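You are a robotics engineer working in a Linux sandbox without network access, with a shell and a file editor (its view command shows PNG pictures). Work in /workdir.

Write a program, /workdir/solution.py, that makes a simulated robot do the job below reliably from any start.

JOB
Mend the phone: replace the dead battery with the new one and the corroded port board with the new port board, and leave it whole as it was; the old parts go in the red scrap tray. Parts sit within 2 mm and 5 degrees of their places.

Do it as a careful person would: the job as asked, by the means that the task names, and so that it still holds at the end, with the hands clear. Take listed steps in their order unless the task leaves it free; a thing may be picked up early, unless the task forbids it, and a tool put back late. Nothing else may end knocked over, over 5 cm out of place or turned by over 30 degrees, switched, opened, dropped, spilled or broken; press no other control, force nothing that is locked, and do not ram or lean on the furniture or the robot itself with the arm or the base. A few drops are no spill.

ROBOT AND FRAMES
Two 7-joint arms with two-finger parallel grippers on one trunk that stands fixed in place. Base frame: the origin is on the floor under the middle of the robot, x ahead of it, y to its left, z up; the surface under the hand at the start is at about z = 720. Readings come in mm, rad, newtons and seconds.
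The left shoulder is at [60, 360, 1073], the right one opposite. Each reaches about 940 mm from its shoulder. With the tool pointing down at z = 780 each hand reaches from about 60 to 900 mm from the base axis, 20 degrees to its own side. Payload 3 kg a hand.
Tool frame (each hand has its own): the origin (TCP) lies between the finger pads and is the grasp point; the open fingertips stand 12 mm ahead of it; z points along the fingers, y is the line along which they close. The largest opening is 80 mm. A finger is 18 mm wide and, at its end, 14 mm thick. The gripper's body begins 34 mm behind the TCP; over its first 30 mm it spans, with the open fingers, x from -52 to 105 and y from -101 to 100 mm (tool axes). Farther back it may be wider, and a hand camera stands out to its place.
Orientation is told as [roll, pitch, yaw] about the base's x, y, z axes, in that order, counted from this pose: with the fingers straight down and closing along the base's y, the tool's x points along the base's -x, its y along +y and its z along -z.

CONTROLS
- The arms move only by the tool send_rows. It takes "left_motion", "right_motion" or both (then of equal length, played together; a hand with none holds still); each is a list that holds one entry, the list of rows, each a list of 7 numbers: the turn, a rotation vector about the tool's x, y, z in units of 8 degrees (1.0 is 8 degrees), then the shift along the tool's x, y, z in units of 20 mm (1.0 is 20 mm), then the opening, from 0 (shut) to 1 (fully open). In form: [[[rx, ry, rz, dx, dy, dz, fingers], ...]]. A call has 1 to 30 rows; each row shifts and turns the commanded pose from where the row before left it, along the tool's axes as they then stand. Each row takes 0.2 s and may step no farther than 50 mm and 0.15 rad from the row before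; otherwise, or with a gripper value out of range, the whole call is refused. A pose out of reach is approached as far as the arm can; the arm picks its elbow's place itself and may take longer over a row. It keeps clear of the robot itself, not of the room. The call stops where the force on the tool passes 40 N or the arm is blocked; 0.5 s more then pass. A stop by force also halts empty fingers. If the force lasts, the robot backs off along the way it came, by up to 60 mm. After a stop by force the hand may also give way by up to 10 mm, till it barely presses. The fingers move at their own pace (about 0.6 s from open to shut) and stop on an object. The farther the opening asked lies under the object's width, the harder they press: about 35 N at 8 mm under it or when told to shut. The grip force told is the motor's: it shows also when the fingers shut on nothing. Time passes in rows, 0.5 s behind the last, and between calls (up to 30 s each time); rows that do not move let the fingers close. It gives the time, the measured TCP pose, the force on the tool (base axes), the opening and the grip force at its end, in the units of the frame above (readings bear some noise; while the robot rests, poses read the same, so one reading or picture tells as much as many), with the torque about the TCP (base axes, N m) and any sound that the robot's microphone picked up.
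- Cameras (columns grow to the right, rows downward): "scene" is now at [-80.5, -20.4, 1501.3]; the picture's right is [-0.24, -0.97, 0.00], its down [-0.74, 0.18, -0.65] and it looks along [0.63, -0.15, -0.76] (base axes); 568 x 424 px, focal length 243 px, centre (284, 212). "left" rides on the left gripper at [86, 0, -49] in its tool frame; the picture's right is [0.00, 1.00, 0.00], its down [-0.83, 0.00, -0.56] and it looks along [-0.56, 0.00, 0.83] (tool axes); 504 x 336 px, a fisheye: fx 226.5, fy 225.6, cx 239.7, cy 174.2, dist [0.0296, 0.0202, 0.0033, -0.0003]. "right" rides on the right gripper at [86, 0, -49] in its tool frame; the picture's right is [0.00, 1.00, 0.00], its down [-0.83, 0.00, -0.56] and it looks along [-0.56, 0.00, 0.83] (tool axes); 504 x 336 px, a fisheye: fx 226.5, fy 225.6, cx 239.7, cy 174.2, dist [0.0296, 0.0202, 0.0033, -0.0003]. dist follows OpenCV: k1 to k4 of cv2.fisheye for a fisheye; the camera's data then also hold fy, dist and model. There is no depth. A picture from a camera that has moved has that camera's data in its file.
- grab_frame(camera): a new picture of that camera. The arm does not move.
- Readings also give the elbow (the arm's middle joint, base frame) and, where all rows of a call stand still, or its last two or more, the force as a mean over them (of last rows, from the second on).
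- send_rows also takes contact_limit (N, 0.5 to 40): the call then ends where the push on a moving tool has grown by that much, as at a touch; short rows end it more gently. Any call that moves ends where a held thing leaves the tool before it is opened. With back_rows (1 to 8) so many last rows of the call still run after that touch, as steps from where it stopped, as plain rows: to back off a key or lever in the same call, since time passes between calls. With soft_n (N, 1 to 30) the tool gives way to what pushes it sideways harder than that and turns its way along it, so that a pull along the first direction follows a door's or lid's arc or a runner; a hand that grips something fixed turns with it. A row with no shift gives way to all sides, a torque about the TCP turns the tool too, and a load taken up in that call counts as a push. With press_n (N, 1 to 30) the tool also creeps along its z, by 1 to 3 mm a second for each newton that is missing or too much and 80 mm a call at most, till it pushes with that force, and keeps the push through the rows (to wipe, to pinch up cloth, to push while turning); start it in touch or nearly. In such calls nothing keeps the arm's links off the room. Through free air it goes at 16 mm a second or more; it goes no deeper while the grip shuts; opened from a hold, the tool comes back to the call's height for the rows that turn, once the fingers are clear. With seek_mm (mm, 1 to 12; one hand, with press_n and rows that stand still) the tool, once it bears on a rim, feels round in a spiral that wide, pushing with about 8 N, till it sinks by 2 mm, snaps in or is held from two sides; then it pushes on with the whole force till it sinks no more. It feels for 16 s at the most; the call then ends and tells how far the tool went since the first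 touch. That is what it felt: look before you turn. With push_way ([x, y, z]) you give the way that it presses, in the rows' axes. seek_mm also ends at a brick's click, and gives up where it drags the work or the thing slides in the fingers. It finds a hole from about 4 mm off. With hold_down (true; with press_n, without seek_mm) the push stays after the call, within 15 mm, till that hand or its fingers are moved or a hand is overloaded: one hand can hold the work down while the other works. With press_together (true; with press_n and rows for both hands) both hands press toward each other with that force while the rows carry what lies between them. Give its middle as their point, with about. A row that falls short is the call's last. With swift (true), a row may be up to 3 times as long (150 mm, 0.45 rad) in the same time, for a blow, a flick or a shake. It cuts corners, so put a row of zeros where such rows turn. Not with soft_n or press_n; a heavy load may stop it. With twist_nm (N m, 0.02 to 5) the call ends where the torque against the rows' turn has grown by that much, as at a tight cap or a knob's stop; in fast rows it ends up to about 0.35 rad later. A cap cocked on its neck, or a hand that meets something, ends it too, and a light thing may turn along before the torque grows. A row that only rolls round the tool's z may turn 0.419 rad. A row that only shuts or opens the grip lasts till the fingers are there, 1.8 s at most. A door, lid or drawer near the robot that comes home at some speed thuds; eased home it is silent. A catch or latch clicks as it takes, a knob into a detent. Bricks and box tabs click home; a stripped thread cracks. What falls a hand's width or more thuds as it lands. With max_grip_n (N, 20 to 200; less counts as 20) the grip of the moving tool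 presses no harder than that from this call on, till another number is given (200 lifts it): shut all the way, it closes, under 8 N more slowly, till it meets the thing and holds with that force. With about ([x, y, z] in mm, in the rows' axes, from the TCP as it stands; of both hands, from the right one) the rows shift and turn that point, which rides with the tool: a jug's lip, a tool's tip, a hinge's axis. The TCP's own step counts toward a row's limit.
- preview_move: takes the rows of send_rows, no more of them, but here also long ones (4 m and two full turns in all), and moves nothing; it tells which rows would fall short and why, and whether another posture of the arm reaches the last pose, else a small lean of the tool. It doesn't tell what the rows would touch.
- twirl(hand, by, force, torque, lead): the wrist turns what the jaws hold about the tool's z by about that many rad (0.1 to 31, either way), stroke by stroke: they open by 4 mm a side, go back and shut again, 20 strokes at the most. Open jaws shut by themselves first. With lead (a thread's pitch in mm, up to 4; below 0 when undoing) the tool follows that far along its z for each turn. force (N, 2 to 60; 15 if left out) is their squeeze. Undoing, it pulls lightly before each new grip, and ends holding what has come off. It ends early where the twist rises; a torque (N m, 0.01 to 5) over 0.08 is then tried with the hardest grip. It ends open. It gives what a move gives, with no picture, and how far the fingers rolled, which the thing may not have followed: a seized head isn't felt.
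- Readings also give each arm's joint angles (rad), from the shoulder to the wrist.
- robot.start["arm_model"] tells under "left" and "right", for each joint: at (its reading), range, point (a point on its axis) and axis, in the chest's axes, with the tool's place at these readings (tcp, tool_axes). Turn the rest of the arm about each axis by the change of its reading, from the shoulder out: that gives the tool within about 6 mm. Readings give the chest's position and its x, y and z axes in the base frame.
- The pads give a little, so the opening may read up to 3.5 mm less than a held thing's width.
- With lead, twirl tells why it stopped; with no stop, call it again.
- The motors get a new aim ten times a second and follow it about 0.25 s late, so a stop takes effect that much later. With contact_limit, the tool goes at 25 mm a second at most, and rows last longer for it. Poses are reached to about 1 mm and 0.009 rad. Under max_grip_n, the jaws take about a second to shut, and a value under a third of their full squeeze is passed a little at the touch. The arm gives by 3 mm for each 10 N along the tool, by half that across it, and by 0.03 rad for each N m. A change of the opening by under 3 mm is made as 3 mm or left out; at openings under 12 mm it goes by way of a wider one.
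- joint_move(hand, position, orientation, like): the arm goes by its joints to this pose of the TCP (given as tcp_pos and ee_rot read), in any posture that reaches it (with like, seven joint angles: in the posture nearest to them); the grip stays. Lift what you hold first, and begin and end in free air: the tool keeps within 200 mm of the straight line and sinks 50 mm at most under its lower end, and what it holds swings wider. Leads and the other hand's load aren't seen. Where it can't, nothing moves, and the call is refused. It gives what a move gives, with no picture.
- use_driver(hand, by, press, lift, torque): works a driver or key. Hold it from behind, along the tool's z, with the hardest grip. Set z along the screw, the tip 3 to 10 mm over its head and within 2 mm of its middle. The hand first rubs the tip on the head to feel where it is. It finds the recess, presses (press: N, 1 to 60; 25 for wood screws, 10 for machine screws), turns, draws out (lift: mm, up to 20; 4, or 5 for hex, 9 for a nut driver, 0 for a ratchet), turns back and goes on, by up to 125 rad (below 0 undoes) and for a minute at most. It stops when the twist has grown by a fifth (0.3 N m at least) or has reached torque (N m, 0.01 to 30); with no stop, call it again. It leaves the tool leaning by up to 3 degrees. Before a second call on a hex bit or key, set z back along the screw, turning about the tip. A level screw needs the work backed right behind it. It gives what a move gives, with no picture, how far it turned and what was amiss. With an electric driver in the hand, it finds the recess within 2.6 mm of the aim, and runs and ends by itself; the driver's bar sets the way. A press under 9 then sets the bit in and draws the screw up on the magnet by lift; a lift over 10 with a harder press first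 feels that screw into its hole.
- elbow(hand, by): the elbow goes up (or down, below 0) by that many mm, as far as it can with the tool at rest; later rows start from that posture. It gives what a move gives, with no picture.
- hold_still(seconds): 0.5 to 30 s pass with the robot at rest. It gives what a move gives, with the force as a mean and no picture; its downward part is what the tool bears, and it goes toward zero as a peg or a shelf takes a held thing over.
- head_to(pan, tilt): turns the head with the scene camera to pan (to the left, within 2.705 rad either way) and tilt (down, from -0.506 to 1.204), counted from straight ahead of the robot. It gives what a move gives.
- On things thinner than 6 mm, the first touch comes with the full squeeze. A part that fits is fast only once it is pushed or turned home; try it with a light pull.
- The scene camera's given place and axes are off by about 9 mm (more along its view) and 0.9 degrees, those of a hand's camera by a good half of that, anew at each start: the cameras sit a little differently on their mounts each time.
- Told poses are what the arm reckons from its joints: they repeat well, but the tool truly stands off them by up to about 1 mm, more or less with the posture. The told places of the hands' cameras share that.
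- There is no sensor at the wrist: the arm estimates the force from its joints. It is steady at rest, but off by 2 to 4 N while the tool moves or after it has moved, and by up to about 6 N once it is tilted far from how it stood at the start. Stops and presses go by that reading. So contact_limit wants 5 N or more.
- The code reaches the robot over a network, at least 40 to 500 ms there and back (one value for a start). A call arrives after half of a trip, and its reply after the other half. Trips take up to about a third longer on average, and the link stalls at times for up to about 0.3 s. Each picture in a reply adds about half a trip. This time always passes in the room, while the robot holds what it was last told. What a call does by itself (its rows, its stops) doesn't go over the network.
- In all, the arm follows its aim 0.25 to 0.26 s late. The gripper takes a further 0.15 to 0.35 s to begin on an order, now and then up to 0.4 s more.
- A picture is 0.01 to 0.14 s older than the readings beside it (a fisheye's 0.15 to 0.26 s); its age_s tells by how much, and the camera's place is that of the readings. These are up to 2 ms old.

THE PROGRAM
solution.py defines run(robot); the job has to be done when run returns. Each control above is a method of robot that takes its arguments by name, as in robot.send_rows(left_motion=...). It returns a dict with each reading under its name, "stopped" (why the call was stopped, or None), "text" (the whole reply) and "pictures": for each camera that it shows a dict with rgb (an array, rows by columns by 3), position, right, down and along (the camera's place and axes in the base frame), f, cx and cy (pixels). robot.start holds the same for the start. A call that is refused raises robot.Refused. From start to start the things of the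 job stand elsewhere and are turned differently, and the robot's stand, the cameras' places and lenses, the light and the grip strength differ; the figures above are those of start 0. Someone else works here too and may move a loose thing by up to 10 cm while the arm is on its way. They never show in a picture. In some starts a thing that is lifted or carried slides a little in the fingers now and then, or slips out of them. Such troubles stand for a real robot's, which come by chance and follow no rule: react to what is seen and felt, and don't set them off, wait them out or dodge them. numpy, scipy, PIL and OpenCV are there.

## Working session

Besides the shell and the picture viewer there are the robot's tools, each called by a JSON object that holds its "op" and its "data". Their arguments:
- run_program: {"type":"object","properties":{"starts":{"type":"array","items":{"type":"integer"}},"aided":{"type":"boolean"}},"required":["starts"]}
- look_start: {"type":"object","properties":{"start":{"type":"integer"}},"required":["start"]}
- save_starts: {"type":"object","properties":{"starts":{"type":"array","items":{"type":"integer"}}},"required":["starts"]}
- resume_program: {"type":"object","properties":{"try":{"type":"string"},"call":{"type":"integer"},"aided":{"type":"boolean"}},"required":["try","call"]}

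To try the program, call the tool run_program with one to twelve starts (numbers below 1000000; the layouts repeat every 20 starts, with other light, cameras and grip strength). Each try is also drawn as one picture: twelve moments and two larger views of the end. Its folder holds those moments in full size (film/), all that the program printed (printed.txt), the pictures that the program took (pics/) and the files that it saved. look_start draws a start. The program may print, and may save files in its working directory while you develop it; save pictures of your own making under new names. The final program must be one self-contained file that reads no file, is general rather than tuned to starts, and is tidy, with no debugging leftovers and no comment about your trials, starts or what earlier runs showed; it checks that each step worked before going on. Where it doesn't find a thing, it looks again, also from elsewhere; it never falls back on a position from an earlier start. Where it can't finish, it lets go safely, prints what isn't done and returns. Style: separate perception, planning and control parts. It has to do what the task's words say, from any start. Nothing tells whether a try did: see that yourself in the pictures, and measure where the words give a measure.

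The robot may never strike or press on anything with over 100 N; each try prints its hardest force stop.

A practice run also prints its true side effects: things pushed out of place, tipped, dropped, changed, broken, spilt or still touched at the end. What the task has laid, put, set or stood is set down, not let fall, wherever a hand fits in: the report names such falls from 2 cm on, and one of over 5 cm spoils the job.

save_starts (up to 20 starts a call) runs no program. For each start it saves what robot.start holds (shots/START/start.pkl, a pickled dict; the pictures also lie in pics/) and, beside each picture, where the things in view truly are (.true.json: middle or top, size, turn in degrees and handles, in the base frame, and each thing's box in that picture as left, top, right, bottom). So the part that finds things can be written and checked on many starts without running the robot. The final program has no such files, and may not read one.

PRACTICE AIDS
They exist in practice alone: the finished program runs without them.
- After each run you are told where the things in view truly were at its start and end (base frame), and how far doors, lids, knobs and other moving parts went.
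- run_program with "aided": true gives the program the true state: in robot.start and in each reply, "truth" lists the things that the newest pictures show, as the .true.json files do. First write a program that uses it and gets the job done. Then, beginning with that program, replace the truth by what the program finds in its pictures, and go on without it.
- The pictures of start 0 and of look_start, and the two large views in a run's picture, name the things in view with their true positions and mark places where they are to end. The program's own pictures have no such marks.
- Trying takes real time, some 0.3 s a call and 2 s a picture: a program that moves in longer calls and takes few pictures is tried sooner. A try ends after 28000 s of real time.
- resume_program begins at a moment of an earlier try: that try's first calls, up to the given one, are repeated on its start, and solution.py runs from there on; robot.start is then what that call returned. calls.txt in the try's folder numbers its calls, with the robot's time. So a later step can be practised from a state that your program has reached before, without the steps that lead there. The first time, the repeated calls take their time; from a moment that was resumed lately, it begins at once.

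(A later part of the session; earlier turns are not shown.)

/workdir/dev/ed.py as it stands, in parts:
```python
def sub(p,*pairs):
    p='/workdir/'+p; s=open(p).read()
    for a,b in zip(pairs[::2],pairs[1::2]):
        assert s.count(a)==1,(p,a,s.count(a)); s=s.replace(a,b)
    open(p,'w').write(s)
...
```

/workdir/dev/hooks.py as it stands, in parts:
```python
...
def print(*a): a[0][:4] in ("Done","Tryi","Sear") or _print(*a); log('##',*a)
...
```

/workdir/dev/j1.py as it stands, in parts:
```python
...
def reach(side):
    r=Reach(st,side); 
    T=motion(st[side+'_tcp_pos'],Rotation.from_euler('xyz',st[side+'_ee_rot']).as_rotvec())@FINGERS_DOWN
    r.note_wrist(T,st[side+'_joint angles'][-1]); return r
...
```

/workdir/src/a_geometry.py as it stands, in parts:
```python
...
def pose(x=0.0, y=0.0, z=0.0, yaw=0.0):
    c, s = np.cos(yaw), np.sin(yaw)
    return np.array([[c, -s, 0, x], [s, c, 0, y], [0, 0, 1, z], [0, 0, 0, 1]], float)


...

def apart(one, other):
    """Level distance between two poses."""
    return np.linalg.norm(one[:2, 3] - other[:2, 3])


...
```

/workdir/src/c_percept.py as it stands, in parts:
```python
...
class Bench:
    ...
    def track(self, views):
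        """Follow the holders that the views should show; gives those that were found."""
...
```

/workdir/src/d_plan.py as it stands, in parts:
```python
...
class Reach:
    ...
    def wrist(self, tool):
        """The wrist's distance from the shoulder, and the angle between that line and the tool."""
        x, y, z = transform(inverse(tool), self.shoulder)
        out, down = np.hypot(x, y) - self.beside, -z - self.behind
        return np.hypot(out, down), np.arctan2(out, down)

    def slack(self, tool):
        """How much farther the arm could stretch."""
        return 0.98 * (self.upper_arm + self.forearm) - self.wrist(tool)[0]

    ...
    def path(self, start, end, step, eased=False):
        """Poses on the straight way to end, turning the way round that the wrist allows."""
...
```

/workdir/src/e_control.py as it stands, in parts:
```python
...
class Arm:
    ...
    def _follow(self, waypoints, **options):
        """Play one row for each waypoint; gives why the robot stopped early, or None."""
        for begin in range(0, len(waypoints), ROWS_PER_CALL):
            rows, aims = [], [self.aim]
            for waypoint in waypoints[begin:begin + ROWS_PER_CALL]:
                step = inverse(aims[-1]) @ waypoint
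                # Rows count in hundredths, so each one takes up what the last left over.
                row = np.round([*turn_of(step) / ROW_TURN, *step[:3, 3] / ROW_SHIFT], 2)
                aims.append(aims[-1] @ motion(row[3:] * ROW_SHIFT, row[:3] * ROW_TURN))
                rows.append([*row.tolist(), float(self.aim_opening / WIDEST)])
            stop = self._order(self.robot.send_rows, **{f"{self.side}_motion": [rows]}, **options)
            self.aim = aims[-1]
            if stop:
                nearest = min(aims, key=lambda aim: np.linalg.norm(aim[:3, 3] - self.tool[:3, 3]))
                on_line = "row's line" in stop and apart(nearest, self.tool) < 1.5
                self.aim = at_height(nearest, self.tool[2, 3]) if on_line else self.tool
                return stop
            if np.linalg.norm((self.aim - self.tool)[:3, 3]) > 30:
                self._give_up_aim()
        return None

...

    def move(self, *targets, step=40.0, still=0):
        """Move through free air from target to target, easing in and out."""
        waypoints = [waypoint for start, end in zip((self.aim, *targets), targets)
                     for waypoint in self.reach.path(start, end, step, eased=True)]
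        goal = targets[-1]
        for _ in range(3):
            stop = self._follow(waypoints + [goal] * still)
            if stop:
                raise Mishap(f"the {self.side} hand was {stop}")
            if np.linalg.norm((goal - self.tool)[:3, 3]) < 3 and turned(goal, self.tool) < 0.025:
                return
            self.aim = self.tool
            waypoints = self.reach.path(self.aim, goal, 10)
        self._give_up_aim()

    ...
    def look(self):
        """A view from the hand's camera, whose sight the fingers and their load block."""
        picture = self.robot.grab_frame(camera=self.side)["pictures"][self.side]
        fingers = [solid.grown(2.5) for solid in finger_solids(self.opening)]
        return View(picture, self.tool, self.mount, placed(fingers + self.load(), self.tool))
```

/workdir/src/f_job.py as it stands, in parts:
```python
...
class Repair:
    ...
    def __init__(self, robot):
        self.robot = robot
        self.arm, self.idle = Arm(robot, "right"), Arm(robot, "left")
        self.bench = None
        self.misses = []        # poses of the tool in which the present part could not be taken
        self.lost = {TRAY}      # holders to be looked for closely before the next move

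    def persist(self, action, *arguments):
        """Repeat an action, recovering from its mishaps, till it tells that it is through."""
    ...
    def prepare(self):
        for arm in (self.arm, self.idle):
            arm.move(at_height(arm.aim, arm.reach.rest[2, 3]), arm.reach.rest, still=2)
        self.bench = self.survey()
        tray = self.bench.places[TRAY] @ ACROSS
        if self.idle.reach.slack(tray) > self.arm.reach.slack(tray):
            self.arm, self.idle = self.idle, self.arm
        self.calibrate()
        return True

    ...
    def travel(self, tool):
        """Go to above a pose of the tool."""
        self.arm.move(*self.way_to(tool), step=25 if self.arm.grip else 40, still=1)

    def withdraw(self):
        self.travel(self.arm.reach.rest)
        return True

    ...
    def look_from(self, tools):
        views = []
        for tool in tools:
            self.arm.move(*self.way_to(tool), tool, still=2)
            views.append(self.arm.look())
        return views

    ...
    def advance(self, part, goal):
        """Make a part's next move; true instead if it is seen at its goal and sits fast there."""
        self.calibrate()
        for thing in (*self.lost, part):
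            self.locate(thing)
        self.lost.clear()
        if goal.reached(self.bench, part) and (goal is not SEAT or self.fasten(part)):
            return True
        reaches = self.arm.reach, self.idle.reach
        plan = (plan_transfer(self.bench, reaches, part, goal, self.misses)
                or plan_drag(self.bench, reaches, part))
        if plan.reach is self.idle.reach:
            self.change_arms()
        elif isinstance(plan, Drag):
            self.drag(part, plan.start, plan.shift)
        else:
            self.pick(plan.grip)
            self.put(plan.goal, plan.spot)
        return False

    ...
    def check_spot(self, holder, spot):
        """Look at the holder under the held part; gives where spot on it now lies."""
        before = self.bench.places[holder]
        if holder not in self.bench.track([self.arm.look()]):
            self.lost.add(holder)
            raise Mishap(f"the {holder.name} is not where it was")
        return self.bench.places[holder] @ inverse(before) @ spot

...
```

```bash
cd /workdir && cat src/c_percept.py
```

```text
# ======================================================================================
# Perception
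# ======================================================================================

NOMINAL_MOUNT = np.array([[0, -0.8272, -0.5619, 86], [1, 0, 0, 0],
                          [0, -0.5619, 0.8272, -49], [0, 0, 0, 1]])
FISHEYE_RIM = 1.03      # angle off the axis at which the lens's picture ends
FAINT_EDGE = 5.0        # grey levels; a weaker step counts as no edge
FLAT = (0, 1, 5)        # freedoms of a thing that lies on a known surface: x, y, yaw
UPRIGHT = (0, 1, 2, 5)
FREE = (0, 1, 2, 3, 4, 5)
LIKELY, SURE, CLEAR = 0.5, 0.65, 0.8    # scores of a sighting
WORK_AREA, WORK_RADIUS = pose(600, 0, TABLE), 520       # the table within the arms' reach
STRAY = 130.0           # how far from its last place a thing is looked for in one picture


class View:
    """A picture, the pose of its camera, and the boxes that block part of its sight."""

    def __init__(self, picture, tool=None, mount=None, blockers=()):
        self.rgb = picture["rgb"].astype(np.float32)
        self.focal = np.array([picture["f"], picture.get("fy", picture["f"])])
        self.centre = np.array([picture["cx"], picture["cy"]])
        self.distortion = picture["dist"] if picture.get("model") == "fisheye" else None
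        self.tool, self.blockers = tool, list(blockers)
        if tool is None:
            self.camera = np.eye(4)
            self.camera[:3] = np.transpose([picture[key] for key in
                                            ("right", "down", "along", "position")])
        else:
            self.camera = tool @ mount

    def project(self, points, camera=None):
        local = transform(inverse(self.camera if camera is None else camera), points)
        if self.distortion is None:
            return self.centre + self.focal * local[..., :2] / np.maximum(local[..., 2:], 1)
        radius = np.linalg.norm(local[..., :2], axis=-1, keepdims=True) + 1e-9
        angle = np.arctan2(radius, local[..., 2:])
        bent = angle * np.polyval([*self.distortion[::-1], 1], angle ** 2)
        return self.centre + self.focal * local[..., :2] * bent / radius

    def sees(self, points, blockers=()):
        """Which points lie inside the picture with no box in front of them."""
        pixels = self.project(points)
        seen = np.all((pixels > 3) & (pixels < np.array(self.rgb.shape[1::-1]) - 4), axis=-1)
        eye = self.camera[:3, 3]
        seen &= unit(points - eye) @ self.camera[:3, 2] > np.cos(FISHEYE_RIM)
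        for solid in [*self.blockers, *blockers]:
            seen &= ~solid.grown(-1.2).hides(points, eye)
        return seen

    def sample(self, pixels):
        flat = pixels.reshape(len(pixels), -1, 2).astype(np.float32)
        values = cv2.remap(self.rgb, flat, None, cv2.INTER_CUBIC, borderMode=cv2.BORDER_REPLICATE)
        return values.reshape(*pixels.shape[:-1], 3)

    def from_above(self, grid, z):
        """The picture laid on the level plane at z, and the cells that it covers."""
        points = grid.points(z)
        return self.sample(self.project(points)), self.sees(points)


@dataclass
class Grid:
    """Square cells round a centre; the first index runs along x, the second along y."""
    centre: np.ndarray
    radius: float
    cell: float

    @property
    def half(self):
        return int(np.ceil(self.radius / self.cell))

    def points(self, z):
        steps = np.arange(-self.half, self.half + 1) * self.cell
        x, y = np.meshgrid(self.centre[0] + steps, self.centre[1] + steps, indexing="ij")
        return np.dstack([x, y, np.full_like(x, z)])

    def index(self, points):
        cells = np.rint((points[..., :2] - self.centre[:2]) / self.cell).astype(int) + self.half
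        cells = np.clip(cells, 0, 2 * self.half)
        return cells[..., 0], cells[..., 1]


@dataclass
class Sighting:
    pose: np.ndarray
    score: float        # share of the visible model edges that the pictures bear out


def candidates(view, model, guess, radius, swing=np.pi, count=4):
    """Rough poses of a level thing within radius and swing of guess, by matching its edges."""
    centre = guess[:3, 3]
    range_to = np.linalg.norm(view.camera[:3, 3] - centre)
    cell = max(min(model.radius / 28, 4), 0.6 * range_to / view.focal[0])
    places = Grid(centre, radius, cell)
    border = int(model.radius / cell) + 2
    area = Grid(centre, (places.half + border - 0.5) * cell, cell)

    @cache
    def layer(level):
        return view.from_above(area, centre[2] + level * 2 * cell)

    @cache
    def slopes(colour, level):
        image, seen = layer(level)
        smooth = cv2.GaussianBlur(image @ np.float32(colour), (0, 0), 1.1)
        slope = np.array(np.gradient(smooth)) * ndimage.binary_erosion(seen, border_value=1)
        return slope / (np.hypot(*slope) + np.float32(3))

    spots = []
    for edge in model.edges:
        stride = max(1, round(2.5 * cell / edge.spacing))
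        spots += [(slopes(edge.colour, round(point[2] / (2 * cell))), point[:2], normal[:2])
                  for point, normal in zip(edge.points[::stride, -1], edge.normals[::stride])]
    swing = min(swing, np.pi / 2) if model.symmetric else swing
    size, yaws = 2 * places.half + 1, yaw_of(guess) + np.arange(-swing, swing, np.pi / 48)
    scores = np.zeros((len(yaws), size, size), np.float32)
    for score, yaw in zip(scores, yaws):
        turn = pose(yaw=yaw)[:2, :2]
        for slope, point, normal in spots:
            i, j = np.rint(turn @ point / cell).astype(int) + border
            for component, weight in zip(slope, np.float32(turn @ normal)):
                score -= weight * component[i:i + size, j:j + size]
    found, points = [], places.points(centre[2])
    for _ in range(count):
        k, i, j = np.unravel_index(scores.argmax(), scores.shape)
        found.append(pose(*points[i, j], yaws[k]))
        scores[np.abs(wrapped(yaws - yaws[k])) < 0.5,
               max(i - 4, 0):i + 5, max(j - 4, 0):j + 5] = -np.inf
    return found


@dataclass
class EdgeMatches:
    """Model points, and for each the spot across its edge where the picture's step lies."""
    points: np.ndarray
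    pixels: np.ndarray
    normals: np.ndarray
    weights: np.ndarray

    def misses(self, view, frame, camera=None):
        offsets = view.project(transform(frame, self.points), camera) - self.pixels
        return np.sum(offsets * self.normals, axis=1)


def match_edges(view, model, frame, reach):
    """Search reach pixels to both sides of each visible model edge for its step in colour."""
    eye = transform(inverse(frame), view.camera[:3, 3])
    points = np.concatenate([edge.silhouette(eye) for edge in model.edges])
    outward = np.concatenate([edge.normals for edge in model.edges])
    colours = np.concatenate([[edge.colour] * len(edge.normals) for edge in model.edges])
    seen = view.sees(transform(frame, points), placed(model.solids, frame))
    if not seen.any():
        return EdgeMatches(np.zeros((0, 3)), np.zeros((0, 2)), np.zeros((0, 2)), np.zeros(0))
    points, outward, colours = points[seen], outward[seen], colours[seen]
    pixels, ahead, outside = (view.project(transform(frame, points + 0.3 * step))
                              for step in (0, np.cross([0, 0, 1], outward), outward))
    along = unit(ahead - pixels)
    across = along[:, ::-1] * [1, -1]
    across *= np.sign(np.sum((outside - pixels) * across, axis=1, keepdims=True))
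    offsets = np.arange(-reach - 2, reach + 2.01, 0.25)
    strips = (pixels[:, None, None] + across[:, None, None] * offsets[:, None, None]
              + along[:, None, None] * np.arange(-1.5, 2)[:, None])
    profiles = np.einsum("nsc,nc->ns", view.sample(strips).mean(axis=2), colours)
    steps = -12 * ndimage.gaussian_filter1d(profiles, 2.5, order=1, mode="nearest")
    before, middle, after = steps[:, 7:-9], steps[:, 8:-8], steps[:, 9:-7]
    peaks = np.where((middle >= before) & (middle > after), middle, 0)
    rows = np.arange(len(peaks))
    chosen = np.argmax(peaks * (1 - 0.4 * (offsets[8:-8] / reach) ** 2), axis=1)
    left, top, right = before[rows, chosen], middle[rows, chosen], after[rows, chosen]
    fine = np.clip(0.5 * (right - left) / (2 * top - left - right + 1e-9), -1, 1)
    found = pixels + across * (offsets[8:-8][chosen] + 0.25 * fine)[:, None]
    weights = np.clip((peaks[rows, chosen] - FAINT_EDGE) / (2 * FAINT_EDGE), 0, 1)
    return EdgeMatches(points, found, across, weights)


def agreement(views, matches, model, frame):
    hits = np.concatenate([(np.abs(match.misses(view, frame)) < 1) & (match.weights > 0)
                           for view, match in zip(views, matches)])
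    enough = (0.3 if model.seat is None else 0.5) * len(model.spots) * len(views)
    return hits.sum() / max(len(hits), enough)


def nudged(frame, values, freedoms=FREE):
    """The pose moved in its own axes; turns count in hundredths of a radian."""
    full = np.zeros(6)
    full[list(freedoms)] = values
    return frame @ motion(full[:3], full[3:] / 100)


def fit(views, model, guess, freedoms=FLAT, reaches=(6, 3, 1.5), damping=0.1):
    """Refine a thing's pose till its edges lie on those in the pictures."""
    frame = guess
    for reach in reaches:
        matches = [match_edges(view, model, frame, reach) for view in views]

        def residuals(values):
            moved = nudged(frame, values, freedoms)
            return np.concatenate([damping * values] + [match.weights * match.misses(view, moved)
                                                        for view, match in zip(views, matches)])

        solution = least_squares(residuals, np.zeros(len(freedoms)), loss="cauchy",
                                 f_scale=reach / 3, xtol=1e-4, ftol=1e-4)
        frame = nudged(frame, solution.x, freedoms)
    return Sighting(frame, agreement(views, matches, model, frame))


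def best(sightings):
    return max(sightings, key=lambda sighting: sighting.score)


def detect(views, model, guess, radius, swing=np.pi, freedoms=FLAT):
    """The best sighting of a level thing within radius and swing of guess."""
    return best(fit(views, model, rough, freedoms, (5, 3, 1.5))
                for rough in candidates(views[0], model, guess, radius, swing))


def fit_mount(views, model, guess, mount):
    """Where a camera truly sits on its hand, from several views of a thing at a known height."""
    frame = guess
    starts = [detect([view], model, guess, 35, 0.15, FREE).pose for view in views]
    for reach in (4, 3, 1.5, 1.5):
        matches = [match_edges(view, model, start, reach) for view, start in zip(views, starts)]

        def residuals(values):
            moved, seat = nudged(frame, values[6:], FLAT), nudged(mount, values[:6])
            return np.concatenate([0.1 * values] + [
                match.weights * match.misses(view, moved, view.tool @ seat)
                for view, match in zip(views, matches)])

        values = least_squares(residuals, np.zeros(9), loss="soft_l1", f_scale=0.4).x
        frame, mount = nudged(frame, values[6:], FLAT), nudged(mount, values[:6])
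        starts = [frame] * len(views)
        for view in views:
            view.camera = view.tool @ mount
    return mount, Sighting(frame, agreement(views, matches, model, frame))


class Bench:
    """What is known of the bench: where each thing lies and where the table is bare."""

    def __init__(self, view):
        """Take stock from a picture of the whole bench."""
        self.places = {}
        for thing in (*HOLDERS, LEAFLET):
            model = CLOSED_PHONE if thing is PHONE else thing
            sighting = detect([view], model, WORK_AREA, WORK_RADIUS)
            if sighting.score > {PHONE: CLEAR, LEAFLET: LIKELY}.get(thing, SURE):
                self.places[thing] = sighting.pose
            elif thing is not LEAFLET:
                raise Failed(f"the {thing.name} is not in sight")
        self.grid = Grid(self.places[PHONE][:2, 3].copy(), 420, 4)
        self.margins = ndimage.distance_transform_edt(self._bare_table(view)) * self.grid.cell
        self.places.update({part: self.seat(part)
                            for part in (COVER, COIL, SPEAKER, DEAD_BATTERY, OLD_BOARD)})
        on_mat = pose(*self.places[MAT][:2, 3], TABLE + MAT.height, yaw_of(self.places[PHONE]))
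        self.places.update({NEW_BATTERY: on_mat, NEW_BOARD: on_mat})

    def _bare_table(self, view):
        """The cells of the patch that has the colour of the table round the holders."""
        image, seen = view.from_above(self.grid, TABLE)
        points = self.grid.points(TABLE)
        known = np.any([holder.solids[0].grown(18).carried(self.places[holder]).holds(points)
                        for holder in HOLDERS], axis=0)
        border = ndimage.binary_dilation(known, iterations=4) & ~known
        tone = np.log(cv2.GaussianBlur(image, (0, 0), 1).clip(0) + 10)
        tone -= np.median(tone[border], axis=0)
        matching = seen & (np.ptp(tone, axis=-1) < 0.1) & (np.abs(tone.mean(axis=-1)) < 0.35)
        patches, _ = ndimage.label(ndimage.binary_opening(matching | known, iterations=2))
        table = patches == np.bincount(patches[border & matching]).argmax()
        return ndimage.binary_closing(table, iterations=2)

    def margin(self, points):
        """How far points keep from the table's edge and from unknown things on it."""
        return self.margins[self.grid.index(points)].min()

    def solids(self, without=None, berth=0.0):
        """The room that the things take up, widened by berth."""
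        return [solid.grown(thing.berth).grown([berth, berth, 0])
                for thing, place in self.places.items() if thing is not without
                for solid in placed(thing.solids, place)]

    def seat(self, part):
        return self.places[PHONE] @ part.seat

    def lying_on(self, holder):
        room = box(holder.width, holder.length, -5, 60).carried(self.places[holder])
        return [part for part, place in self.places.items()
                if part.seat is not None and room.holds(place[:3, 3])]

    def looks_of(self, holder):
        """A holder's model, partly hidden by what lies on it."""
        into = inverse(self.places[holder])
        return replace(holder, solids=holder.solids + [
            part.solids[0].carried(into @ self.places[part]) for part in self.lying_on(holder)])

    def rested(self, part, place):
        """The pose of a part that lies level on whatever is under place."""
        seat, place = self.seat(part), levelled(place)
        if alike(place, seat):
            return at_height(place, seat[2, 3])
        under = box(part.width - 4, part.length - 4, -500, 3).carried(place)
        tops = [solid.top for solid in self.solids(without=part) if solid.meets(under)]
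        return at_height(place, max([TABLE] + [top for top in tops if top < under.top]))

    def shift(self, by):
        """Move the whole map along the table."""
        self.places = {thing: pose(*by) @ place for thing, place in self.places.items()}
        self.grid.centre += by

    def note(self, thing, place):
        """Record a thing's place; what lies on a holder goes along with it."""
        if thing.symmetric and turned(place, self.places[thing]) > np.pi / 2:
            place = place @ pose(yaw=np.pi)
        for part in self.lying_on(thing) if thing in HOLDERS else ():
            self.places[part] = place @ inverse(self.places[thing]) @ self.places[part]
        self.places[thing] = place

    def track(self, views):
        """Follow the holders that the views should show; gives those that were found."""
        found = []
        for holder in HOLDERS:
            last, model = self.places[holder], self.looks_of(holder)
            if np.mean([view.sees(transform(last, holder.spots)) for view in views]) < 0.25:
                continue
            sighting = fit(views, model, last, damping=0.5)
            if sighting.score > SURE:
                found.append(holder)
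                # A view from the side is too coarse to tell of a small shift.
                if apart(views[0].camera, last) < holder.radius:
                    self.note(holder, sighting.pose)
            elif sighting.score < LIKELY:
                sighting = detect(views, model, last, STRAY, swing=0.5)
                if sighting.score > CLEAR and apart(sighting.pose, last) > 15:
                    found.append(holder)
                    self.note(holder, sighting.pose)
        return found

    def spot(self, views, thing, guess):
        """The best sighting of a thing at guess or, failing that, round it."""
        if thing in HOLDERS:
            model = self.looks_of(thing)
            sightings = [fit(views, model, guess)]
            if best(sightings).score < CLEAR:
                sightings.append(detect(views, model, guess, STRAY, swing=np.pi / 2))
            return best(sightings)
        self.track(views)
        sightings = [self._measure(views, thing, guess)]
        for height in sorted(TABLE + np.array([5, 20, 37]), key=lambda z: abs(z - guess[2, 3])):
            if best(sightings).score < CLEAR:
                sightings += [self._measure(views, thing, rough) for rough in
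                              candidates(views[0], thing, at_height(guess, height), STRAY)]
        return best(sightings)

    def _measure(self, views, part, guess):
        """A part near guess: at rest on what is under it, unless the views tell otherwise."""
        free = fit(views, part, fit(views, part, guess, UPRIGHT).pose, FREE, (4, 2, 1.5))
        flat = fit(views, part, self.rested(part, free.pose), FLAT, (3, 1.5))
        return flat if flat.score > free.score - 0.08 else free
```

```bash
cd /workdir && cat src/d_plan.py; cat dev/build.sh dev/hooks.py dev/moved.py dev/sum.sh dev/lg.sh dev/ed.py; ls runs | tail -30
```

```text
# ======================================================================================
# Planning
# ======================================================================================

WIDEST, FINGERTIP = 80.0, 12.0
FINGER_SECTIONS = [(18, 14, -3, FINGERTIP), (22, 27, -34, -3)]
PALM = [box(92, 204, -130, -34, x=-6), box(80, 60, -90, -34, x=70)]     # with the camera
CARRY_HEIGHTS = TABLE + np.array([50, 58, 60, 62, 66, 72, 85, 120, 180, 260, 340])
LOOK_HEIGHT = TABLE + 62        # the least one of the tool; the fingertips just clear the phone
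# The tool with its fingertips at the origin, closing along x, its camera toward y.
ACROSS = np.array([[0, 1, 0, 0], [1, 0, 0, 0], [0, 0, -1, FINGERTIP], [0, 0, 0, 1]])
TABLETOP = box(4000, 4000, 0, TABLE - 1)
QUARTERS = (0, 2, 1, 3)         # quarter turns, the lengthwise ones first
WIDE_VIEW = 240.0               # the extent of table that a searching look takes in
PULLS = (0, 35, 70, 105)        # toward the shoulder, to look at what is nearly out of reach


def finger_solids(opening, shut=None):
    """The fingers in the tool's frame, with the room that they sweep to the width shut."""
    inner = (opening if shut is None else shut) / 2
    solids = []
    for side, (width, thickness, back, front) in product((1, -1), FINGER_SECTIONS):
        outer = opening / 2 + thickness
        solids.append(box(width, outer - inner, back, front, y=side * (inner + outer) / 2))
    return solids


def hand_solids(opening, shut=None):
    return PALM + finger_solids(opening, shut)


class Reach:
    """What one arm can reach, reckoned from its lengths and the range of its last joint."""

    def __init__(self, start, side):
        model = start["arm_model"][side]
        points, axes = np.array(model["point"]), np.array(model["axis"])
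        hand = model["tcp"] - points[4]
        self.shoulder = start["chest position"] + points[0] @ np.array(start["chest axes"])
        self.upper_arm, self.forearm = np.linalg.norm(points[[3, 4]] - points[[0, 3]], axis=1)
        self.behind, self.beside = abs(hand @ axes[-1]), np.linalg.norm(np.cross(hand, axes[-1]))
        self.sense = -np.sign(axes[-1] @ model["tool_axes"][2])
        self.limits = model["range"][-1]
        self.middle = 0.0       # yaw less bearing at which the last joint is in mid-range
        self.rest = motion(self.shoulder + [330, 0, 40], (0, np.pi, 0))

    def bearing(self, tool):
        return np.arctan2(*(tool[:2, 3] - self.shoulder[:2])[::-1])

    def note_wrist(self, tool, angle):
        self.middle = (yaw_of(tool) - self.bearing(tool)
                       - self.sense * (angle - np.mean(self.limits)))

    def twist(self, tool):
        return wrapped(yaw_of(tool) - self.bearing(tool) - self.middle)

    def wrist(self, tool):
        """The wrist's distance from the shoulder, and the angle between that line and the tool."""
        x, y, z = transform(inverse(tool), self.shoulder)
        out, down = np.hypot(x, y) - self.beside, -z - self.behind
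        return np.hypot(out, down), np.arctan2(out, down)

    def slack(self, tool):
        """How much farther the arm could stretch."""
        return 0.98 * (self.upper_arm + self.forearm) - self.wrist(tool)[0]

    def covers(self, tool):
        """Whether the arm gets there without folding up or bending its wrist over backward."""
        distance, angle = self.wrist(tool)
        if self.slack(tool) < 0 or distance < self.forearm / 2:
            return False
        bend = angle - np.arccos((self.forearm ** 2 + distance ** 2 - self.upper_arm ** 2)
                                 / (2 * self.forearm * distance))
        return bend > -0.05 and abs(self.twist(tool)) < np.ptp(self.limits) / 2 - 0.3

    def leaning(self, frame, angle):
        """The frame tipped about its origin so that its top comes toward the shoulder."""
        bearing = self.bearing(frame)
        turn = angle * np.array([np.sin(bearing), -np.cos(bearing), 0])
        return motion(frame[:3, 3], turn) @ motion(-frame[:3, 3]) @ frame

    def path(self, start, end, step, eased=False):
        """Poses on the straight way to end, turning the way round that the wrist allows."""
        spin = self.twist(end) - self.twist(start) + self.bearing(end) - self.bearing(start)
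        lean = turn_of(inverse(start) @ pose(yaw=-spin) @ end)
        shift = end[:3, 3] - start[:3, 3]
        rows = max(np.linalg.norm(shift) / step, (abs(spin) + np.linalg.norm(lean)) / 0.14)
        shares = np.linspace(0, 1, int(rows * (np.pi / 2 if eased else 1)) + 2)[1:]
        waypoints = []
        for share in (1 - np.cos(np.pi * shares)) / 2 if eased else shares:
            waypoints.append(pose(yaw=share * spin) @ start @ motion(turn=share * lean))
            waypoints[-1][:3, 3] = start[:3, 3] + share * shift
        return waypoints


def fits(reach, tool, solids, obstacles):
    return reach.covers(tool) and not collide(placed(solids, tool), obstacles)


def route(reach, start, end, solids, obstacles):
    """The corners of the lowest clear way up from start and over to above end."""
    solids = [solid.grown(3) for solid in solids]
    for height in CARRY_HEIGHTS:
        corners = [at_height(tool, max(tool[2, 3], height)) for tool in (start, end)]
        if not any(collide(placed(solids, tool), obstacles) for tool in reach.path(*corners, 10)):
            return corners
    raise Mishap("the way is blocked")


def stance(place, extent):
    """A tool pose whose camera looks steeply down on a thing of this extent along its y."""
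    camera_height = max(106, 0.8 * extent + 20)
    tool = levelled(place) @ pose(y=0.42 * extent - 70, z=camera_height - 61) @ ACROSS
    return at_height(tool, max(tool[2, 3], LOOK_HEIGHT))


def in_sight(tool, points):
    """Whether points lie well inside the picture of the hand's camera."""
    rays = unit(transform(inverse(tool @ NOMINAL_MOUNT), points))
    return np.all((rays[:, 2] > np.cos(FISHEYE_RIM)) & (np.abs(rays[:, 1]) < 0.62))


def footprint(size):
    """Points spread over the underside of a thing."""
    return np.array(list(product(*[np.linspace(-0.5, 0.5, 7)] * 2, [0]))) * size


def stereo_stances(reach, place, size, obstacles):
    """Pairs of tool poses, side by side, from which to look at a place; the best first."""
    solids = [solid.grown(5) for solid in PALM]
    inward, outline = unit(reach.shoulder[:2] - place[:2, 3]), transform(place, footprint(size))
    options = product(PULLS, np.radians([0, 45, -45, 90, -90, 135, -135, 180]))
    for pull, turn in sorted(options, key=lambda option: option[0] + 70 * abs(option[1])):
        extent = np.abs([np.sin(turn), np.cos(turn)]) @ size[:2]
        middle = pose(*pull * inward, pull / 2) @ stance(levelled(place) @ pose(yaw=turn), extent)
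        pair = [middle @ pose(y=side) for side in (-28, 28)]
        if all(fits(reach, tool, solids, obstacles) and in_sight(tool, outline) for tool in pair):
            yield pair


def circling_stances(reach, place, extent, obstacles):
    """Tool poses from which to look at a place from all sides.

    They stand by turns left and right of it: views that all turn about one axis could not
    tell a turn of the camera on the hand from a turn of the thing.
    """
    solids = [solid.grown(20) for solid in hand_solids(WIDEST)]
    inward = unit(reach.shoulder[:2] - place[:2, 3])
    for sixth in (0, 1, 2, -1, -2, 3):
        tool = stance(levelled(place) @ pose(yaw=sixth * np.pi / 3), extent)
        options = [pose(*pull * inward) @ tool @ pose(y=35 * (-1) ** sixth) for pull in PULLS]
        yield from islice((tool for tool in options if fits(reach, tool, solids, obstacles)), 1)


def plan_probe(bench):
    """A pose in which the open fingers stand on the clamp's base, astride the phone."""
    for along in (-30, 0, 30, -60, 60):
        tool = bench.places[PHONE] @ pose(y=along, z=CLAMP_BASE) @ ACROSS
        if not collide(placed(finger_solids(WIDEST), raised(tool, 1)), bench.solids(berth=3)):
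            return tool
    raise Failed("the base of the phone's clamp is covered")


@dataclass
class Grip:
    part: Model
    hold: np.ndarray        # the tool's pose in the part's frame
    width: float            # of the part between the fingers
    opening: float          # of the fingers before and after
    plain: bool             # upright and across the part, as its seat wants it
    deeper: float           # how much farther down the fingertips feel for what is under them


def grips(part, play=10):
    """All ways to hold a part, the best first; the open fingers have this much play round it."""
    lowest = 1.8 if part.catch else 0.9
    lifts = np.linspace(lowest, part.height - 1.6, 3)
    leans, shifts = (0, 0.3, -0.3, 0.55, -0.55), (0, -0.22, 0.22, -0.44, 0.44)
    for lean, quarters, lift, shift in product(leans, QUARTERS, lifts, shifts):
        width, length = np.roll(part.size[:2], quarters)
        if width + play <= WIDEST:
            hold = (pose(yaw=quarters * np.pi / 2)
                    @ motion((0, shift * length, lift + 9 * abs(lean)), (lean, 0, 0)) @ ACROSS)
            plain = not (lean or quarters % 2) and abs(shift) < 0.3
            yield Grip(part, hold, width, width + play, plain, lift - lowest)


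def can_hold(reach, grip, place, obstacles):
    solids = hand_solids(grip.opening, grip.width)
    return fits(reach, place @ grip.hold, solids, [TABLETOP, *obstacles])


class Seat:
    """The goal of a part's own place in the phone."""
    holder = PHONE

    def reached(self, bench, part, within=1.4):
        seat, place = bench.seat(part), bench.places[part]
        return (apart(seat, place) < within and turned(seat, place) < within / 20
                and abs(seat[2, 3] - place[2, 3]) < within + 0.8)

    def spots(self, bench, reach, grip):
        seat = bench.seat(grip.part)
        if grip.plain and can_hold(reach, grip, raised(seat, 4), bench.solids(without=grip.part)):
            yield seat


class Scrap:
    """The goal of lying in the scrap tray."""
    holder = TRAY

    def reached(self, bench, part):
        inside = box(TRAY.width - 2, TRAY.length - 2, 1, TRAY.height).carried(bench.places[TRAY])
        return inside.holds(transform(bench.places[part], footprint(part.size))).all()

    def spots(self, bench, reach, grip):
        obstacles = bench.solids(without=grip.part, berth=4)
        offsets = sorted(product(range(-48, 49, 8), repeat=2),
                         key=lambda offset: np.hypot(offset[0] / 3, abs(offset[1]) - 30))
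        floors, leans = (TRAY_FLOOR, TRAY_FLOOR + DEAD_BATTERY.height), (0, 0.15, 0.3, 0.55)
        for floor, lean, quarters, offset in product(floors, leans, QUARTERS, offsets):
            flat = bench.places[TRAY] @ pose(*offset, floor, quarters * np.pi / 2)
            spot = reach.leaning(flat, lean)
            if not reach.covers(spot @ grip.hold):
                continue
            load = placed(grip.part.solids + placed(hand_solids(grip.opening), grip.hold), spot)
            spot = raised(spot, flat[2, 3] - min(solid.bottom for solid in load))
            if (can_hold(reach, grip, raised(spot, 0.5), obstacles)
                    and not collide(placed(grip.part.solids, raised(flat, 0.5)), obstacles)):
                yield spot


class Aside:
    """The goal of lying on the bare table, within easy reach and with room for the fingers."""
    holder = None

    def reached(self, bench, part):
        return bench.places[part][2, 3] < TABLE + 2.5

    def spots(self, bench, reach, grip):
        part, phone = grip.part, bench.places[PHONE]
        obstacles = bench.solids(without=part, berth=8)
        room = [box(part.width + 38, part.length + 12, 0, part.height), *placed(PALM, ACROSS)]
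        underside, options = footprint(part.size), []
        for x, y, turn in product(*[range(-300, 301, 12)] * 2, (0, np.pi / 2, -np.pi / 2)):
            spot = phone @ pose(x, y, 0, turn)
            margin, slack = bench.margin(transform(spot, underside)), reach.slack(spot @ grip.hold)
            if margin > 15 and slack > 8:
                tightness = 4 * max(70 - margin, 0) + 3 * max(STRAY - slack, 0)
                options.append((np.hypot(x, y) + 120 * abs(turn) + tightness, spot))
        for _, spot in sorted(options, key=lambda option: option[0]):
            if (not collide(placed(room, spot), obstacles)
                    and can_hold(reach, grip, spot, obstacles)):
                yield spot


SEAT, SCRAP, ASIDE = Seat(), Scrap(), Aside()


def usable_grips(bench, reach, part):
    """The grips with which an arm can take a part from where it lies, the roomiest first."""
    place = bench.places[part]
    if SEAT.reached(bench, part, within=2):
        for grip in grips(part):
            if grip.plain and can_hold(reach, grip, raised(place, 4), bench.solids(without=part)):
                # Round a part without a catch, the fingertips stand on the ribs of its pocket.
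                yield grip if part.catch else replace(grip, opening=grip.width + 3, deeper=5)
        return
    for play, berth in (10, 2), (5, 1.5), (4, 0):
        obstacles = bench.solids(without=part, berth=berth)
        yield from (grip for grip in grips(part, play) if can_hold(reach, grip, place, obstacles))


@dataclass
class Transfer:
    reach: Reach
    grip: Grip
    goal: object
    spot: np.ndarray


def plan_transfer(bench, reaches, part, goal, misses):
    """A part's next move: to its goal or, where no grip serves both ends, aside first.

    misses are the poses of the tool in which the part could not be taken before.
    """
    for stage, reach in product((goal, ASIDE), reaches):
        for grip in islice(usable_grips(bench, reach, part), 60):
            if not any(alike(bench.places[part] @ grip.hold, miss) for miss in misses):
                for spot in stage.spots(bench, reach, grip):
                    return Transfer(reach, grip, stage, spot)
    return None


@dataclass
class Drag:
    reach: Reach
    start: np.ndarray       # the tool, with its shut fingertips on the part
    shift: np.ndarray


def plan_drag(bench, reaches, part):
    """The shortest slide that takes a hemmed-in part to where the fingers fit round it."""
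    place, obstacles = bench.places[part], bench.solids(without=part)
    body, roomy = part.solids[0].carried(place), bench.solids(without=part, berth=3)
    lying = at_height(levelled(place), max(TABLE, body.bottom) + 1)
    for distance, angle, reach in product((20, 40, 60, 90), np.radians(range(0, 360, 15)), reaches):
        shift = pose(distance * np.cos(angle), distance * np.sin(angle))
        spot = shift @ lying
        if (bench.margin(transform(spot, footprint(part.size))) < 15
                or collide(placed(part.solids, spot), roomy)
                or not any(can_hold(reach, grip, spot, roomy) for grip in grips(part))):
            continue
        for quarters in QUARTERS:
            start = levelled(place @ pose(z=part.height, yaw=quarters * np.pi / 2)) @ ACROSS
            solids = [*hand_solids(0), body.grown([-4, -4, -1.5]).carried(inverse(start))]
            way = reach.path(start, shift @ start, 5)
            if all(fits(reach, tool, solids, obstacles) for tool in way):
                return Drag(reach, start, shift)
    raise Failed(f"no hand can get at the {part.name}")


#!/bin/bash
cd /workdir; cat src/[a-f]_*.py "$@" > solution.py; python3 -m py_compile solution.py && wc -l solution.py


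# ---- development hooks
import pickle as _pk, time as _tm, traceback as _tb
np.set_printoptions(suppress=True, linewidth=200, precision=2)
def desc(T): return np.r_[T[:3,3],np.degrees(Rotation.from_matrix(T[:3,:3]@(FINGERS_DOWN[:3,:3] if T[2,2]<0 else np.eye(3))).as_euler('xyz'))].round(1)
LOG=open('log.txt','w'); JL=open('joints.txt','w')
def log(*a): LOG.write(' '.join(map(str,a))+'\n'); LOG.flush()
KEY=('new port board','new battery','back cover','red scrap tray','new parts mat','leaflet','clamped phone','loudspeaker','coil plate','dead battery','corroded port board')
class Spy:
    def __init__(s, r): s.r=r; s.start=r.start; s.Refused=r.Refused; s.n=0; s.pics=0; s.truth={}
    def __getattr__(s, k):
        f=getattr(s.r,k)
        def call(**kw):
            if s.n>900 or s.pics>260: raise RuntimeError('practice cap')
            d=f(**kw); s.n+=1; s.pics+=k=='grab_frame'
            if k=='grab_frame':
                log(s.n,'pic',kw['camera'])
                if kw['camera']=='scene': _pk.dump(d['pictures']['scene'],open('s%03d.pkl'%s.n,'wb'))
            elif k=='send_rows':
                h='left' if 'left_motion' in kw else 'right'
                JL.write(' '.join(map(str,[s.n,int(h=='left'),*d[h+'_tcp_pos'],*d[h+'_ee_rot'],*d[h+'_joint angles'],int('out of reach' in d['text'])]))+'\n'); JL.flush()
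                log('%d t%.0f %s n%d %s %s o%.1f g%.0f F%s %s %s %s'%(s.n,d['t'],h[0],len(kw[h+'_motion'][0]),np.array(d[h+'_tcp_pos']),np.degrees(d[h+'_ee_rot']).round(1),d[h+'_opening'],d[h+'_gripper_force'],np.array(d[h+'_ft_force']),'CL' if 'contact_limit' in kw else '',d.get('heard',''),'touch' if 'as much as was asked' in (d['stopped'] or '') else ('STOP '+d['stopped'][:200] if d['stopped'] else '')))
            for t in d.get('truth') or []:
                if t['name'] not in KEY or 'centre' not in t: continue
                v=np.array([*t.get('centre',t.get('top')),t['yaw'],t.get('tilt',0)]); o=s.truth.get(t['name'])
                if o is None or np.abs((v-o+180)%360-180).max()>1.5:
                    s.truth[t['name']]=v
                    if o is not None: log('   truth',t['name'],v)
            return d
        return call
def _wrap(owner,name,after):
    f=getattr(owner,name) if not isinstance(owner,dict) else owner[name]
    def g(*a,**k):
        t=_tm.process_time(); r=f(*a,**k); after(r,_tm.process_time()-t,*a,**k); return r
    if isinstance(owner,dict): owner[name]=g
    else: setattr(owner,name,g)
def _state():
    b=REP[0].bench
    return dict(places={k.name:v for k,v in b.places.items()},centre=b.grid.centre,side=REP[0].arm.side,arms={a.side:(a.mount,a.height_error,a.calibrated) for a in (REP[0].arm,REP[0].idle)})
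def _look(v,t,arm,**k):
    _pk.dump(dict(rgb=v.rgb.astype(np.uint8),f=v.focal[0],fy=v.focal[1],cx=v.centre[0],cy=v.centre[1],dist=v.distortion,model='fisheye',tool=v.tool,mount=arm.mount,open=arm.opening,blockers=[(b.frame,b.half) for b in v.blockers],hold=arm.grip and (arm.grip.part.name,arm.grip.hold),truth=dict(SPY[0].truth),state=_state()),open('p%03d.pkl'%SPY[0].n,'wb'))
def _spot(r,t,b,views,thing,guess):
    log('  SPOT',SPY[0].n,thing.name,'%.2f'%r.score,desc(r.pose),'vs guess',desc(inverse(guess)@r.pose)[[0,1,2,5]],('seat %s'%desc(inverse(b.seat(thing))@r.pose) if thing.seat is not None and apart(b.seat(thing),r.pose)<15 else ''),'%.1fs'%t)
REP,SPY=[],[]
_wrap(Arm,'look',_look); _wrap(Bench,'spot',_spot)
_wrap(Repair,'__init__',lambda r,t,s,robot:REP.append(s))
_note=Bench.note
def _note2(b,thing,place):
    if thing in HOLDERS and (apart(place,b.places[thing])>1.2 or turned(place,b.places[thing])>.01): log('    NOTE',thing.name,desc(inverse(b.places[thing])@place)[[0,1,5]])
    _note(b,thing,place)
Bench.note=_note2
_wrap(Bench,'track',lambda r,t,b,v:len(v)==1 and log('    track',[(h.name[:5],round(float(fit(v,b.looks_of(h),b.places[h]).score),2)) for h in r]))
_wrap(Bench,'__init__',lambda r,t,b,v:log('  BENCH',{k.name:desc(p)[[0,1,5]].tolist() for k,p in b.places.items() if k.seat is None}))
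_wrap(Arm,'set_height',lambda r,t,a,h:log('  HEIGHT',a.side,round(a.height_error,2),desc(inverse(NOMINAL_MOUNT)@a.mount)))
_wrap(globals(),'fit_mount',lambda r,t,v,*a:log('  MOUNT',len(v),'%.2f'%r[1].score,desc(r[1].pose),'%.1fs'%t))
_wrap(globals(),'plan_transfer',lambda r,t,b,rs,p,g,m:r and log('  PLAN',p.name,type(r.goal).__name__,desc(r.grip.hold@inverse(ACROSS)),round(r.grip.deeper,1),round(r.grip.opening-r.grip.width),desc(r.spot),'%.1fs'%t))
_wrap(globals(),'plan_drag',lambda r,t,b,rs,p:log('  DRAG',p.name,desc(r.start),r.shift[:2,3],'%.1fs'%t))
_print=print
def print(*a): a[0][:4] in ("Done","Tryi","Sear") or _print(*a); log('##',*a)
_run=run
def run(robot):
    SPY.append(Spy(robot)); t=_tm.time()
    try: _run(SPY[0])
    except Exception as e: log(_tb.format_exc()); print("CRASH",repr(e))
    finally: log('real',round(_tm.time()-t),'cpu',round(_tm.process_time()))

# ---- practice only: pretend that things were moved, by shifting the belief
_adv=Repair.advance; _did=set()
def _adv2(s,part,goal):
    if _rng2[0] is None: _rng2[0]=np.random.default_rng(int(s.robot.start['pictures']['scene']['rgb'].sum())+1)
    rng=_rng2[0]; b=s.bench
    if (part,goal) not in _did:
        _did.add((part,goal)); things=[]
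        if goal is SCRAP: things=[TRAY]
        elif part in (NEW_BOARD,NEW_BATTERY): things=[MAT if rng.random()<.6 else part]
        elif goal is SEAT: things=[part]
        if rng.random()<.2: things=[PHONE]
        for th in things:
            for _ in range(50):
                a=rng.uniform(0,6.3); d=rng.uniform(30,100); new=pose(d*np.cos(a),d*np.sin(a))@b.places[th]@pose(yaw=rng.uniform(-.3,.3))
                others=[x for t,p in b.places.items() if t is not th and not (th in HOLDERS and t in b.lying_on(th)) for x in placed(t.solids,p)]
                if not collide(placed(th.solids,raised(new,.5)),others):
                    log('   FAKE',th.name,round(d)); b.note(th,new); break
    return _adv(s,part,goal)
_rng2=[None]; Repair.advance=_adv2
#!/bin/bash
# troubles of a batch
for f in /workdir/runs/$1_*/log.txt; do awk -v f=$(basename $(dirname $f)) '/^[0-9]+ /{n=$1} /truth/{t=$0} /STOP/&&!/left the tool/{print substr(f,10),n,substr($0,index($0,"STOP"),90)} /DRAG|CRASH|## Stopped|## Search/{print substr(f,10),n,$0} /## Trying/&&!/dropped/{print substr(f,10), n, substr($0,18,78), "|", t} /DROP/{d++} END{print substr(f,10),"END",n,"drops",d+0}' $f; done | sed 's/  */ /g; s/truth//; s/the right hand was stopped in row//' | cut -c1-135
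#!/bin/bash
# lg.sh run from to
awk -v a=$2 -v b=$3 '/^[0-9]+ /{n=$1} n>=a && n<=b' /workdir/runs/$1/log.txt | sed 's/  */ /g; s/vs guess/g/; s/\[ /[/g' | cut -c1-140
def sub(p,*pairs):
    p='/workdir/'+p; s=open(p).read()
    for a,b in zip(pairs[::2],pairs[1::2]):
        assert s.count(a)==1,(p,a,s.count(a)); s=s.replace(a,b)
    open(p,'w').write(s)
def between(p,a,b,new):
    p='/workdir/'+p; s=open(p).read(); i=s.index(a); j=s.index(b,i) if b else len(s)
    open(p,'w').write(s[:i]+new+s[j:])
019_start212
019_start213
019_start214
019_start215
019_start216
019_start217
020_start216
021_start301
021_start304
021_start305
021_start306
021_start307
021_start308
021_start309
021_start310
021_start313
021_start316
021_start317
021_start318
022_start216
023_start400
023_start401
023_start402
023_start403
023_start405
023_start407
023_start410
023_start411
023_start416
023_start419
```

```bash
cd /workdir && ls runs/023_start400 | head -20; head -20 runs/023_start400/calls.txt; grep -l "grab_frame" -r runs/00[0-3]*/printed.txt | head; ls runs | head -10; cat dev/stress.py
```

```text
calls.txt
film
film.png
joints.txt
log.txt
p007.pkl
p009.pkl
p011.pkl
p013.pkl
p015.pkl
p017.pkl
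p019.pkl
p026.pkl
p028.pkl
p031.pkl
p033.pkl
p046.pkl
p048.pkl
p050.pkl
p052.pkl
1 2.7 s send_rows
2 6.8 s send_rows
3 8.3 s head_to
4 8.7 s grab_frame
5 20.7 s send_rows
6 21.8 s send_rows
7 22.3 s grab_frame
8 24.8 s send_rows
9 25.3 s grab_frame
10 33.0 s send_rows
11 33.4 s grab_frame
12 37.8 s send_rows
13 38.2 s grab_frame
14 42.5 s send_rows
15 43.0 s grab_frame
16 47.4 s send_rows
17 47.9 s grab_frame
18 52.2 s send_rows
19 52.9 s grab_frame
20 60.1 s send_rows
010_start0
011_start0
011_start7
012_start0
012_start7
013_start1
013_start10
013_start11
013_start14
013_start18

# ---- practice only: drop the load at random
_rng=[None]; _dropped=set()
_getattr=Spy.__getattr__
def _ga(s,k):
    f=_getattr(s,k)
    if k!='send_rows': return f
    def call(**kw):
        if _rng[0] is None: _rng[0]=np.random.default_rng(int(s.start['pictures']['scene']['rgb'].sum()))
        rng=_rng[0]; g=REP[0].arm.grip; h=[x for x in kw if x.endswith('_motion')][0]; rows=kw[h][0]
        far=np.abs(np.array(rows)[:,3:5]).sum()*20>60
        if g and far and 'contact_limit' not in kw and STEP[0] not in _dropped:
            _dropped.add(STEP[0])
            if rng.random()<0.6:
                i=int(rng.integers(0,max(1,len(rows)-2))); rows=[list(r) for r in rows[:i+4]]
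                for r in rows[i:]: r[6]=(g.width+6)/80
                log('   DROP',g.part.name); f(**{h:[rows]}); d=f(**{h:[[[0]*6+[(g.width-12)/80]]*3]})
                d['stopped']='stopped: dropped'; return d
        return f(**kw)
    return call
Spy.__getattr__=_ga
STEP=[0]
_wrap(Repair,'persist',lambda *a:STEP.__setitem__(0,STEP[0]+1))grep: runs/00[0-3]*/printed.txt: No such file or directory
```

```bash
cd /workdir && cat > solution.py <<'EOF'
def run(robot):
    d=robot.send_rows(right_motion=[[[0,0,0,1.5,0,0,1]]*3]); print(d['t'],d['right_tcp_pos'])
    for i in range(3):
        d=robot.grab_frame(camera='right'); print(d.get('t'),d.get('right_tcp_pos'),d['pictures']['right']['position'],d['pictures']['right'].get('age_s'))
    print(list(d)); print(list(d['pictures']['right']))
    raise SystemExit
EOF
```

```text
(no output)
```

{"op": "run_program", "data": {"starts": [0], "aided": true}}

```text
start 0: the program ran to its end; ended at 2 s after 4 calls; force stops 0; side effects: none; picture: runs/024_start0/film.png
truly, at the start (base frame, mm): new port board middle [411.0, -92.0, 732.0], turned -160.0 degrees; new battery middle [452.0, -167.0, 732.0], turned -145.0 degrees; back cover middle [610.0, -18.0, 759.0], turned -180.0 degrees; red scrap tray top [805.0, -143.0, 724.0], turned -180.0 degrees; new parts mat middle [435.0, -136.0, 725.0], turned -151.0 degrees; leaflet middle [648.0, -401.0, 853.0], turned -180.0 degrees; clamped phone middle [610.0, -27.0, 740.0], turned -180.0 degrees
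truly, at the end (base frame, mm): new port board middle [411.0, -92.0, 732.0], turned -160.0 degrees; new battery middle [452.0, -167.0, 732.0], turned -145.0 degrees; back cover middle [610.0, -18.0, 759.0], turned -180.0 degrees; red scrap tray top [805.0, -143.0, 724.0], turned -180.0 degrees; new parts mat middle [435.0, -136.0, 725.0], turned -151.0 degrees; clamped phone middle [610.0, -27.0, 740.0], turned -180.0 degrees; leaflet middle [648.0, -401.0, 853.0], turned -180.0 degrees
1.2 [386.5, -202.2, 1037.1]
None None [ 301.5 -199.7 1085.6] 0.211
None None [ 301.8 -199.7 1085.7] 0.198
None None [ 302.  -199.7 1085.7] 0.207
['stopped', 'text', 'taken', 'truth', 'pictures']
['position', 'right', 'down', 'along', 'f', 'cx', 'cy', 'fy', 'dist', 'model', 'age_s', 'rgb']
```

```bash
cd /workdir && cat > /tmp/e1.py <<'EOF'
import sys; sys.path.insert(0,'/workdir/dev')
from ed import *
sub('src/e_control.py',
'def move(self, *targets, step=40.0, still=0):','def move(self, *targets, step=40.0):',
'self._follow(waypoints + [goal] * still)','self._follow([*waypoints, goal])',
'''        """A view from the hand's camera, whose sight the fingers and their load block."""
''','''        """A view from the hand's camera once it is at rest; the fingers and their load block it."""
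        for _ in range(3):
            before = self.tool
            self._follow([self.aim])
            if distance(before, self.tool) < 0.5:
                break
''',
'np.linalg.norm((self.aim - self.tool)[:3, 3]) > 30','distance(self.aim, self.tool) > 30',
'np.linalg.norm((goal - self.tool)[:3, 3]) < 3','distance(goal, self.tool) < 3',
'np.linalg.norm(aim[:3, 3] - self.tool[:3, 3])','distance(aim, self.tool)')
sub('src/a_geometry.py','def apart(one, other):','''def distance(one, other):
    return np.linalg.norm(one[:3, 3] - other[:3, 3])


def apart(one, other):''')
sub('src/d_plan.py',
'''        distance, angle = self.wrist(tool)
        if self.slack(tool) < 0 or distance < self.forearm / 2:
            return False
        bend = angle - np.arccos((self.forearm ** 2 + distance ** 2 - self.upper_arm ** 2)
                                 / (2 * self.forearm * distance))''',
'''        span, angle = self.wrist(tool)
        if self.slack(tool) < 0 or span < self.forearm / 2:
            return False
        bend = angle - np.arccos((self.forearm ** 2 + span ** 2 - self.upper_arm ** 2)
                                 / (2 * self.forearm * span))''',
'''    for distance, angle, reach in product((20, 40, 60, 90), np.radians(range(0, 360, 15)), reaches):
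        shift = pose(distance * np.cos(angle), distance * np.sin(angle))''',
'''    for length, angle, reach in product((20, 40, 60, 90), np.radians(range(0, 360, 15)), reaches):
        shift = pose(length * np.cos(angle), length * np.sin(angle))''')
sub('src/f_job.py',
'arm.reach.rest, still=2)','arm.reach.rest)',
'else 40, still=1)','else 40)',
'tool, still=2)','tool)',
'''before the next move
''','''before the next move
        self.fresh = set()      # holders that were, just before the present move
''',
'        self.lost.clear()\n','        self.fresh, self.lost = self.lost, set()\n',
'if holder not in self.bench.track([self.arm.look()]):','if holder not in (*self.bench.track([self.arm.look()]), *self.fresh):')
EOF
python3 /tmp/e1.py && grep -n "distance" src/*.py | grep -v '"""' ; dev/build.sh dev/hooks.py dev/moved.py
```

```text
src/a_geometry.py:71:def distance(one, other):
src/c_percept.py:254:        self.margins = ndimage.distance_transform_edt(self._bare_table(view)) * self.grid.cell
src/e_control.py:54:                nearest = min(aims, key=lambda aim: distance(aim, self.tool))
src/e_control.py:58:            if distance(self.aim, self.tool) > 30:
src/e_control.py:88:            if distance(goal, self.tool) < 3 and turned(goal, self.tool) < 0.025:
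src/e_control.py:158:            if distance(before, self.tool) < 0.5:
1587 solution.py
```

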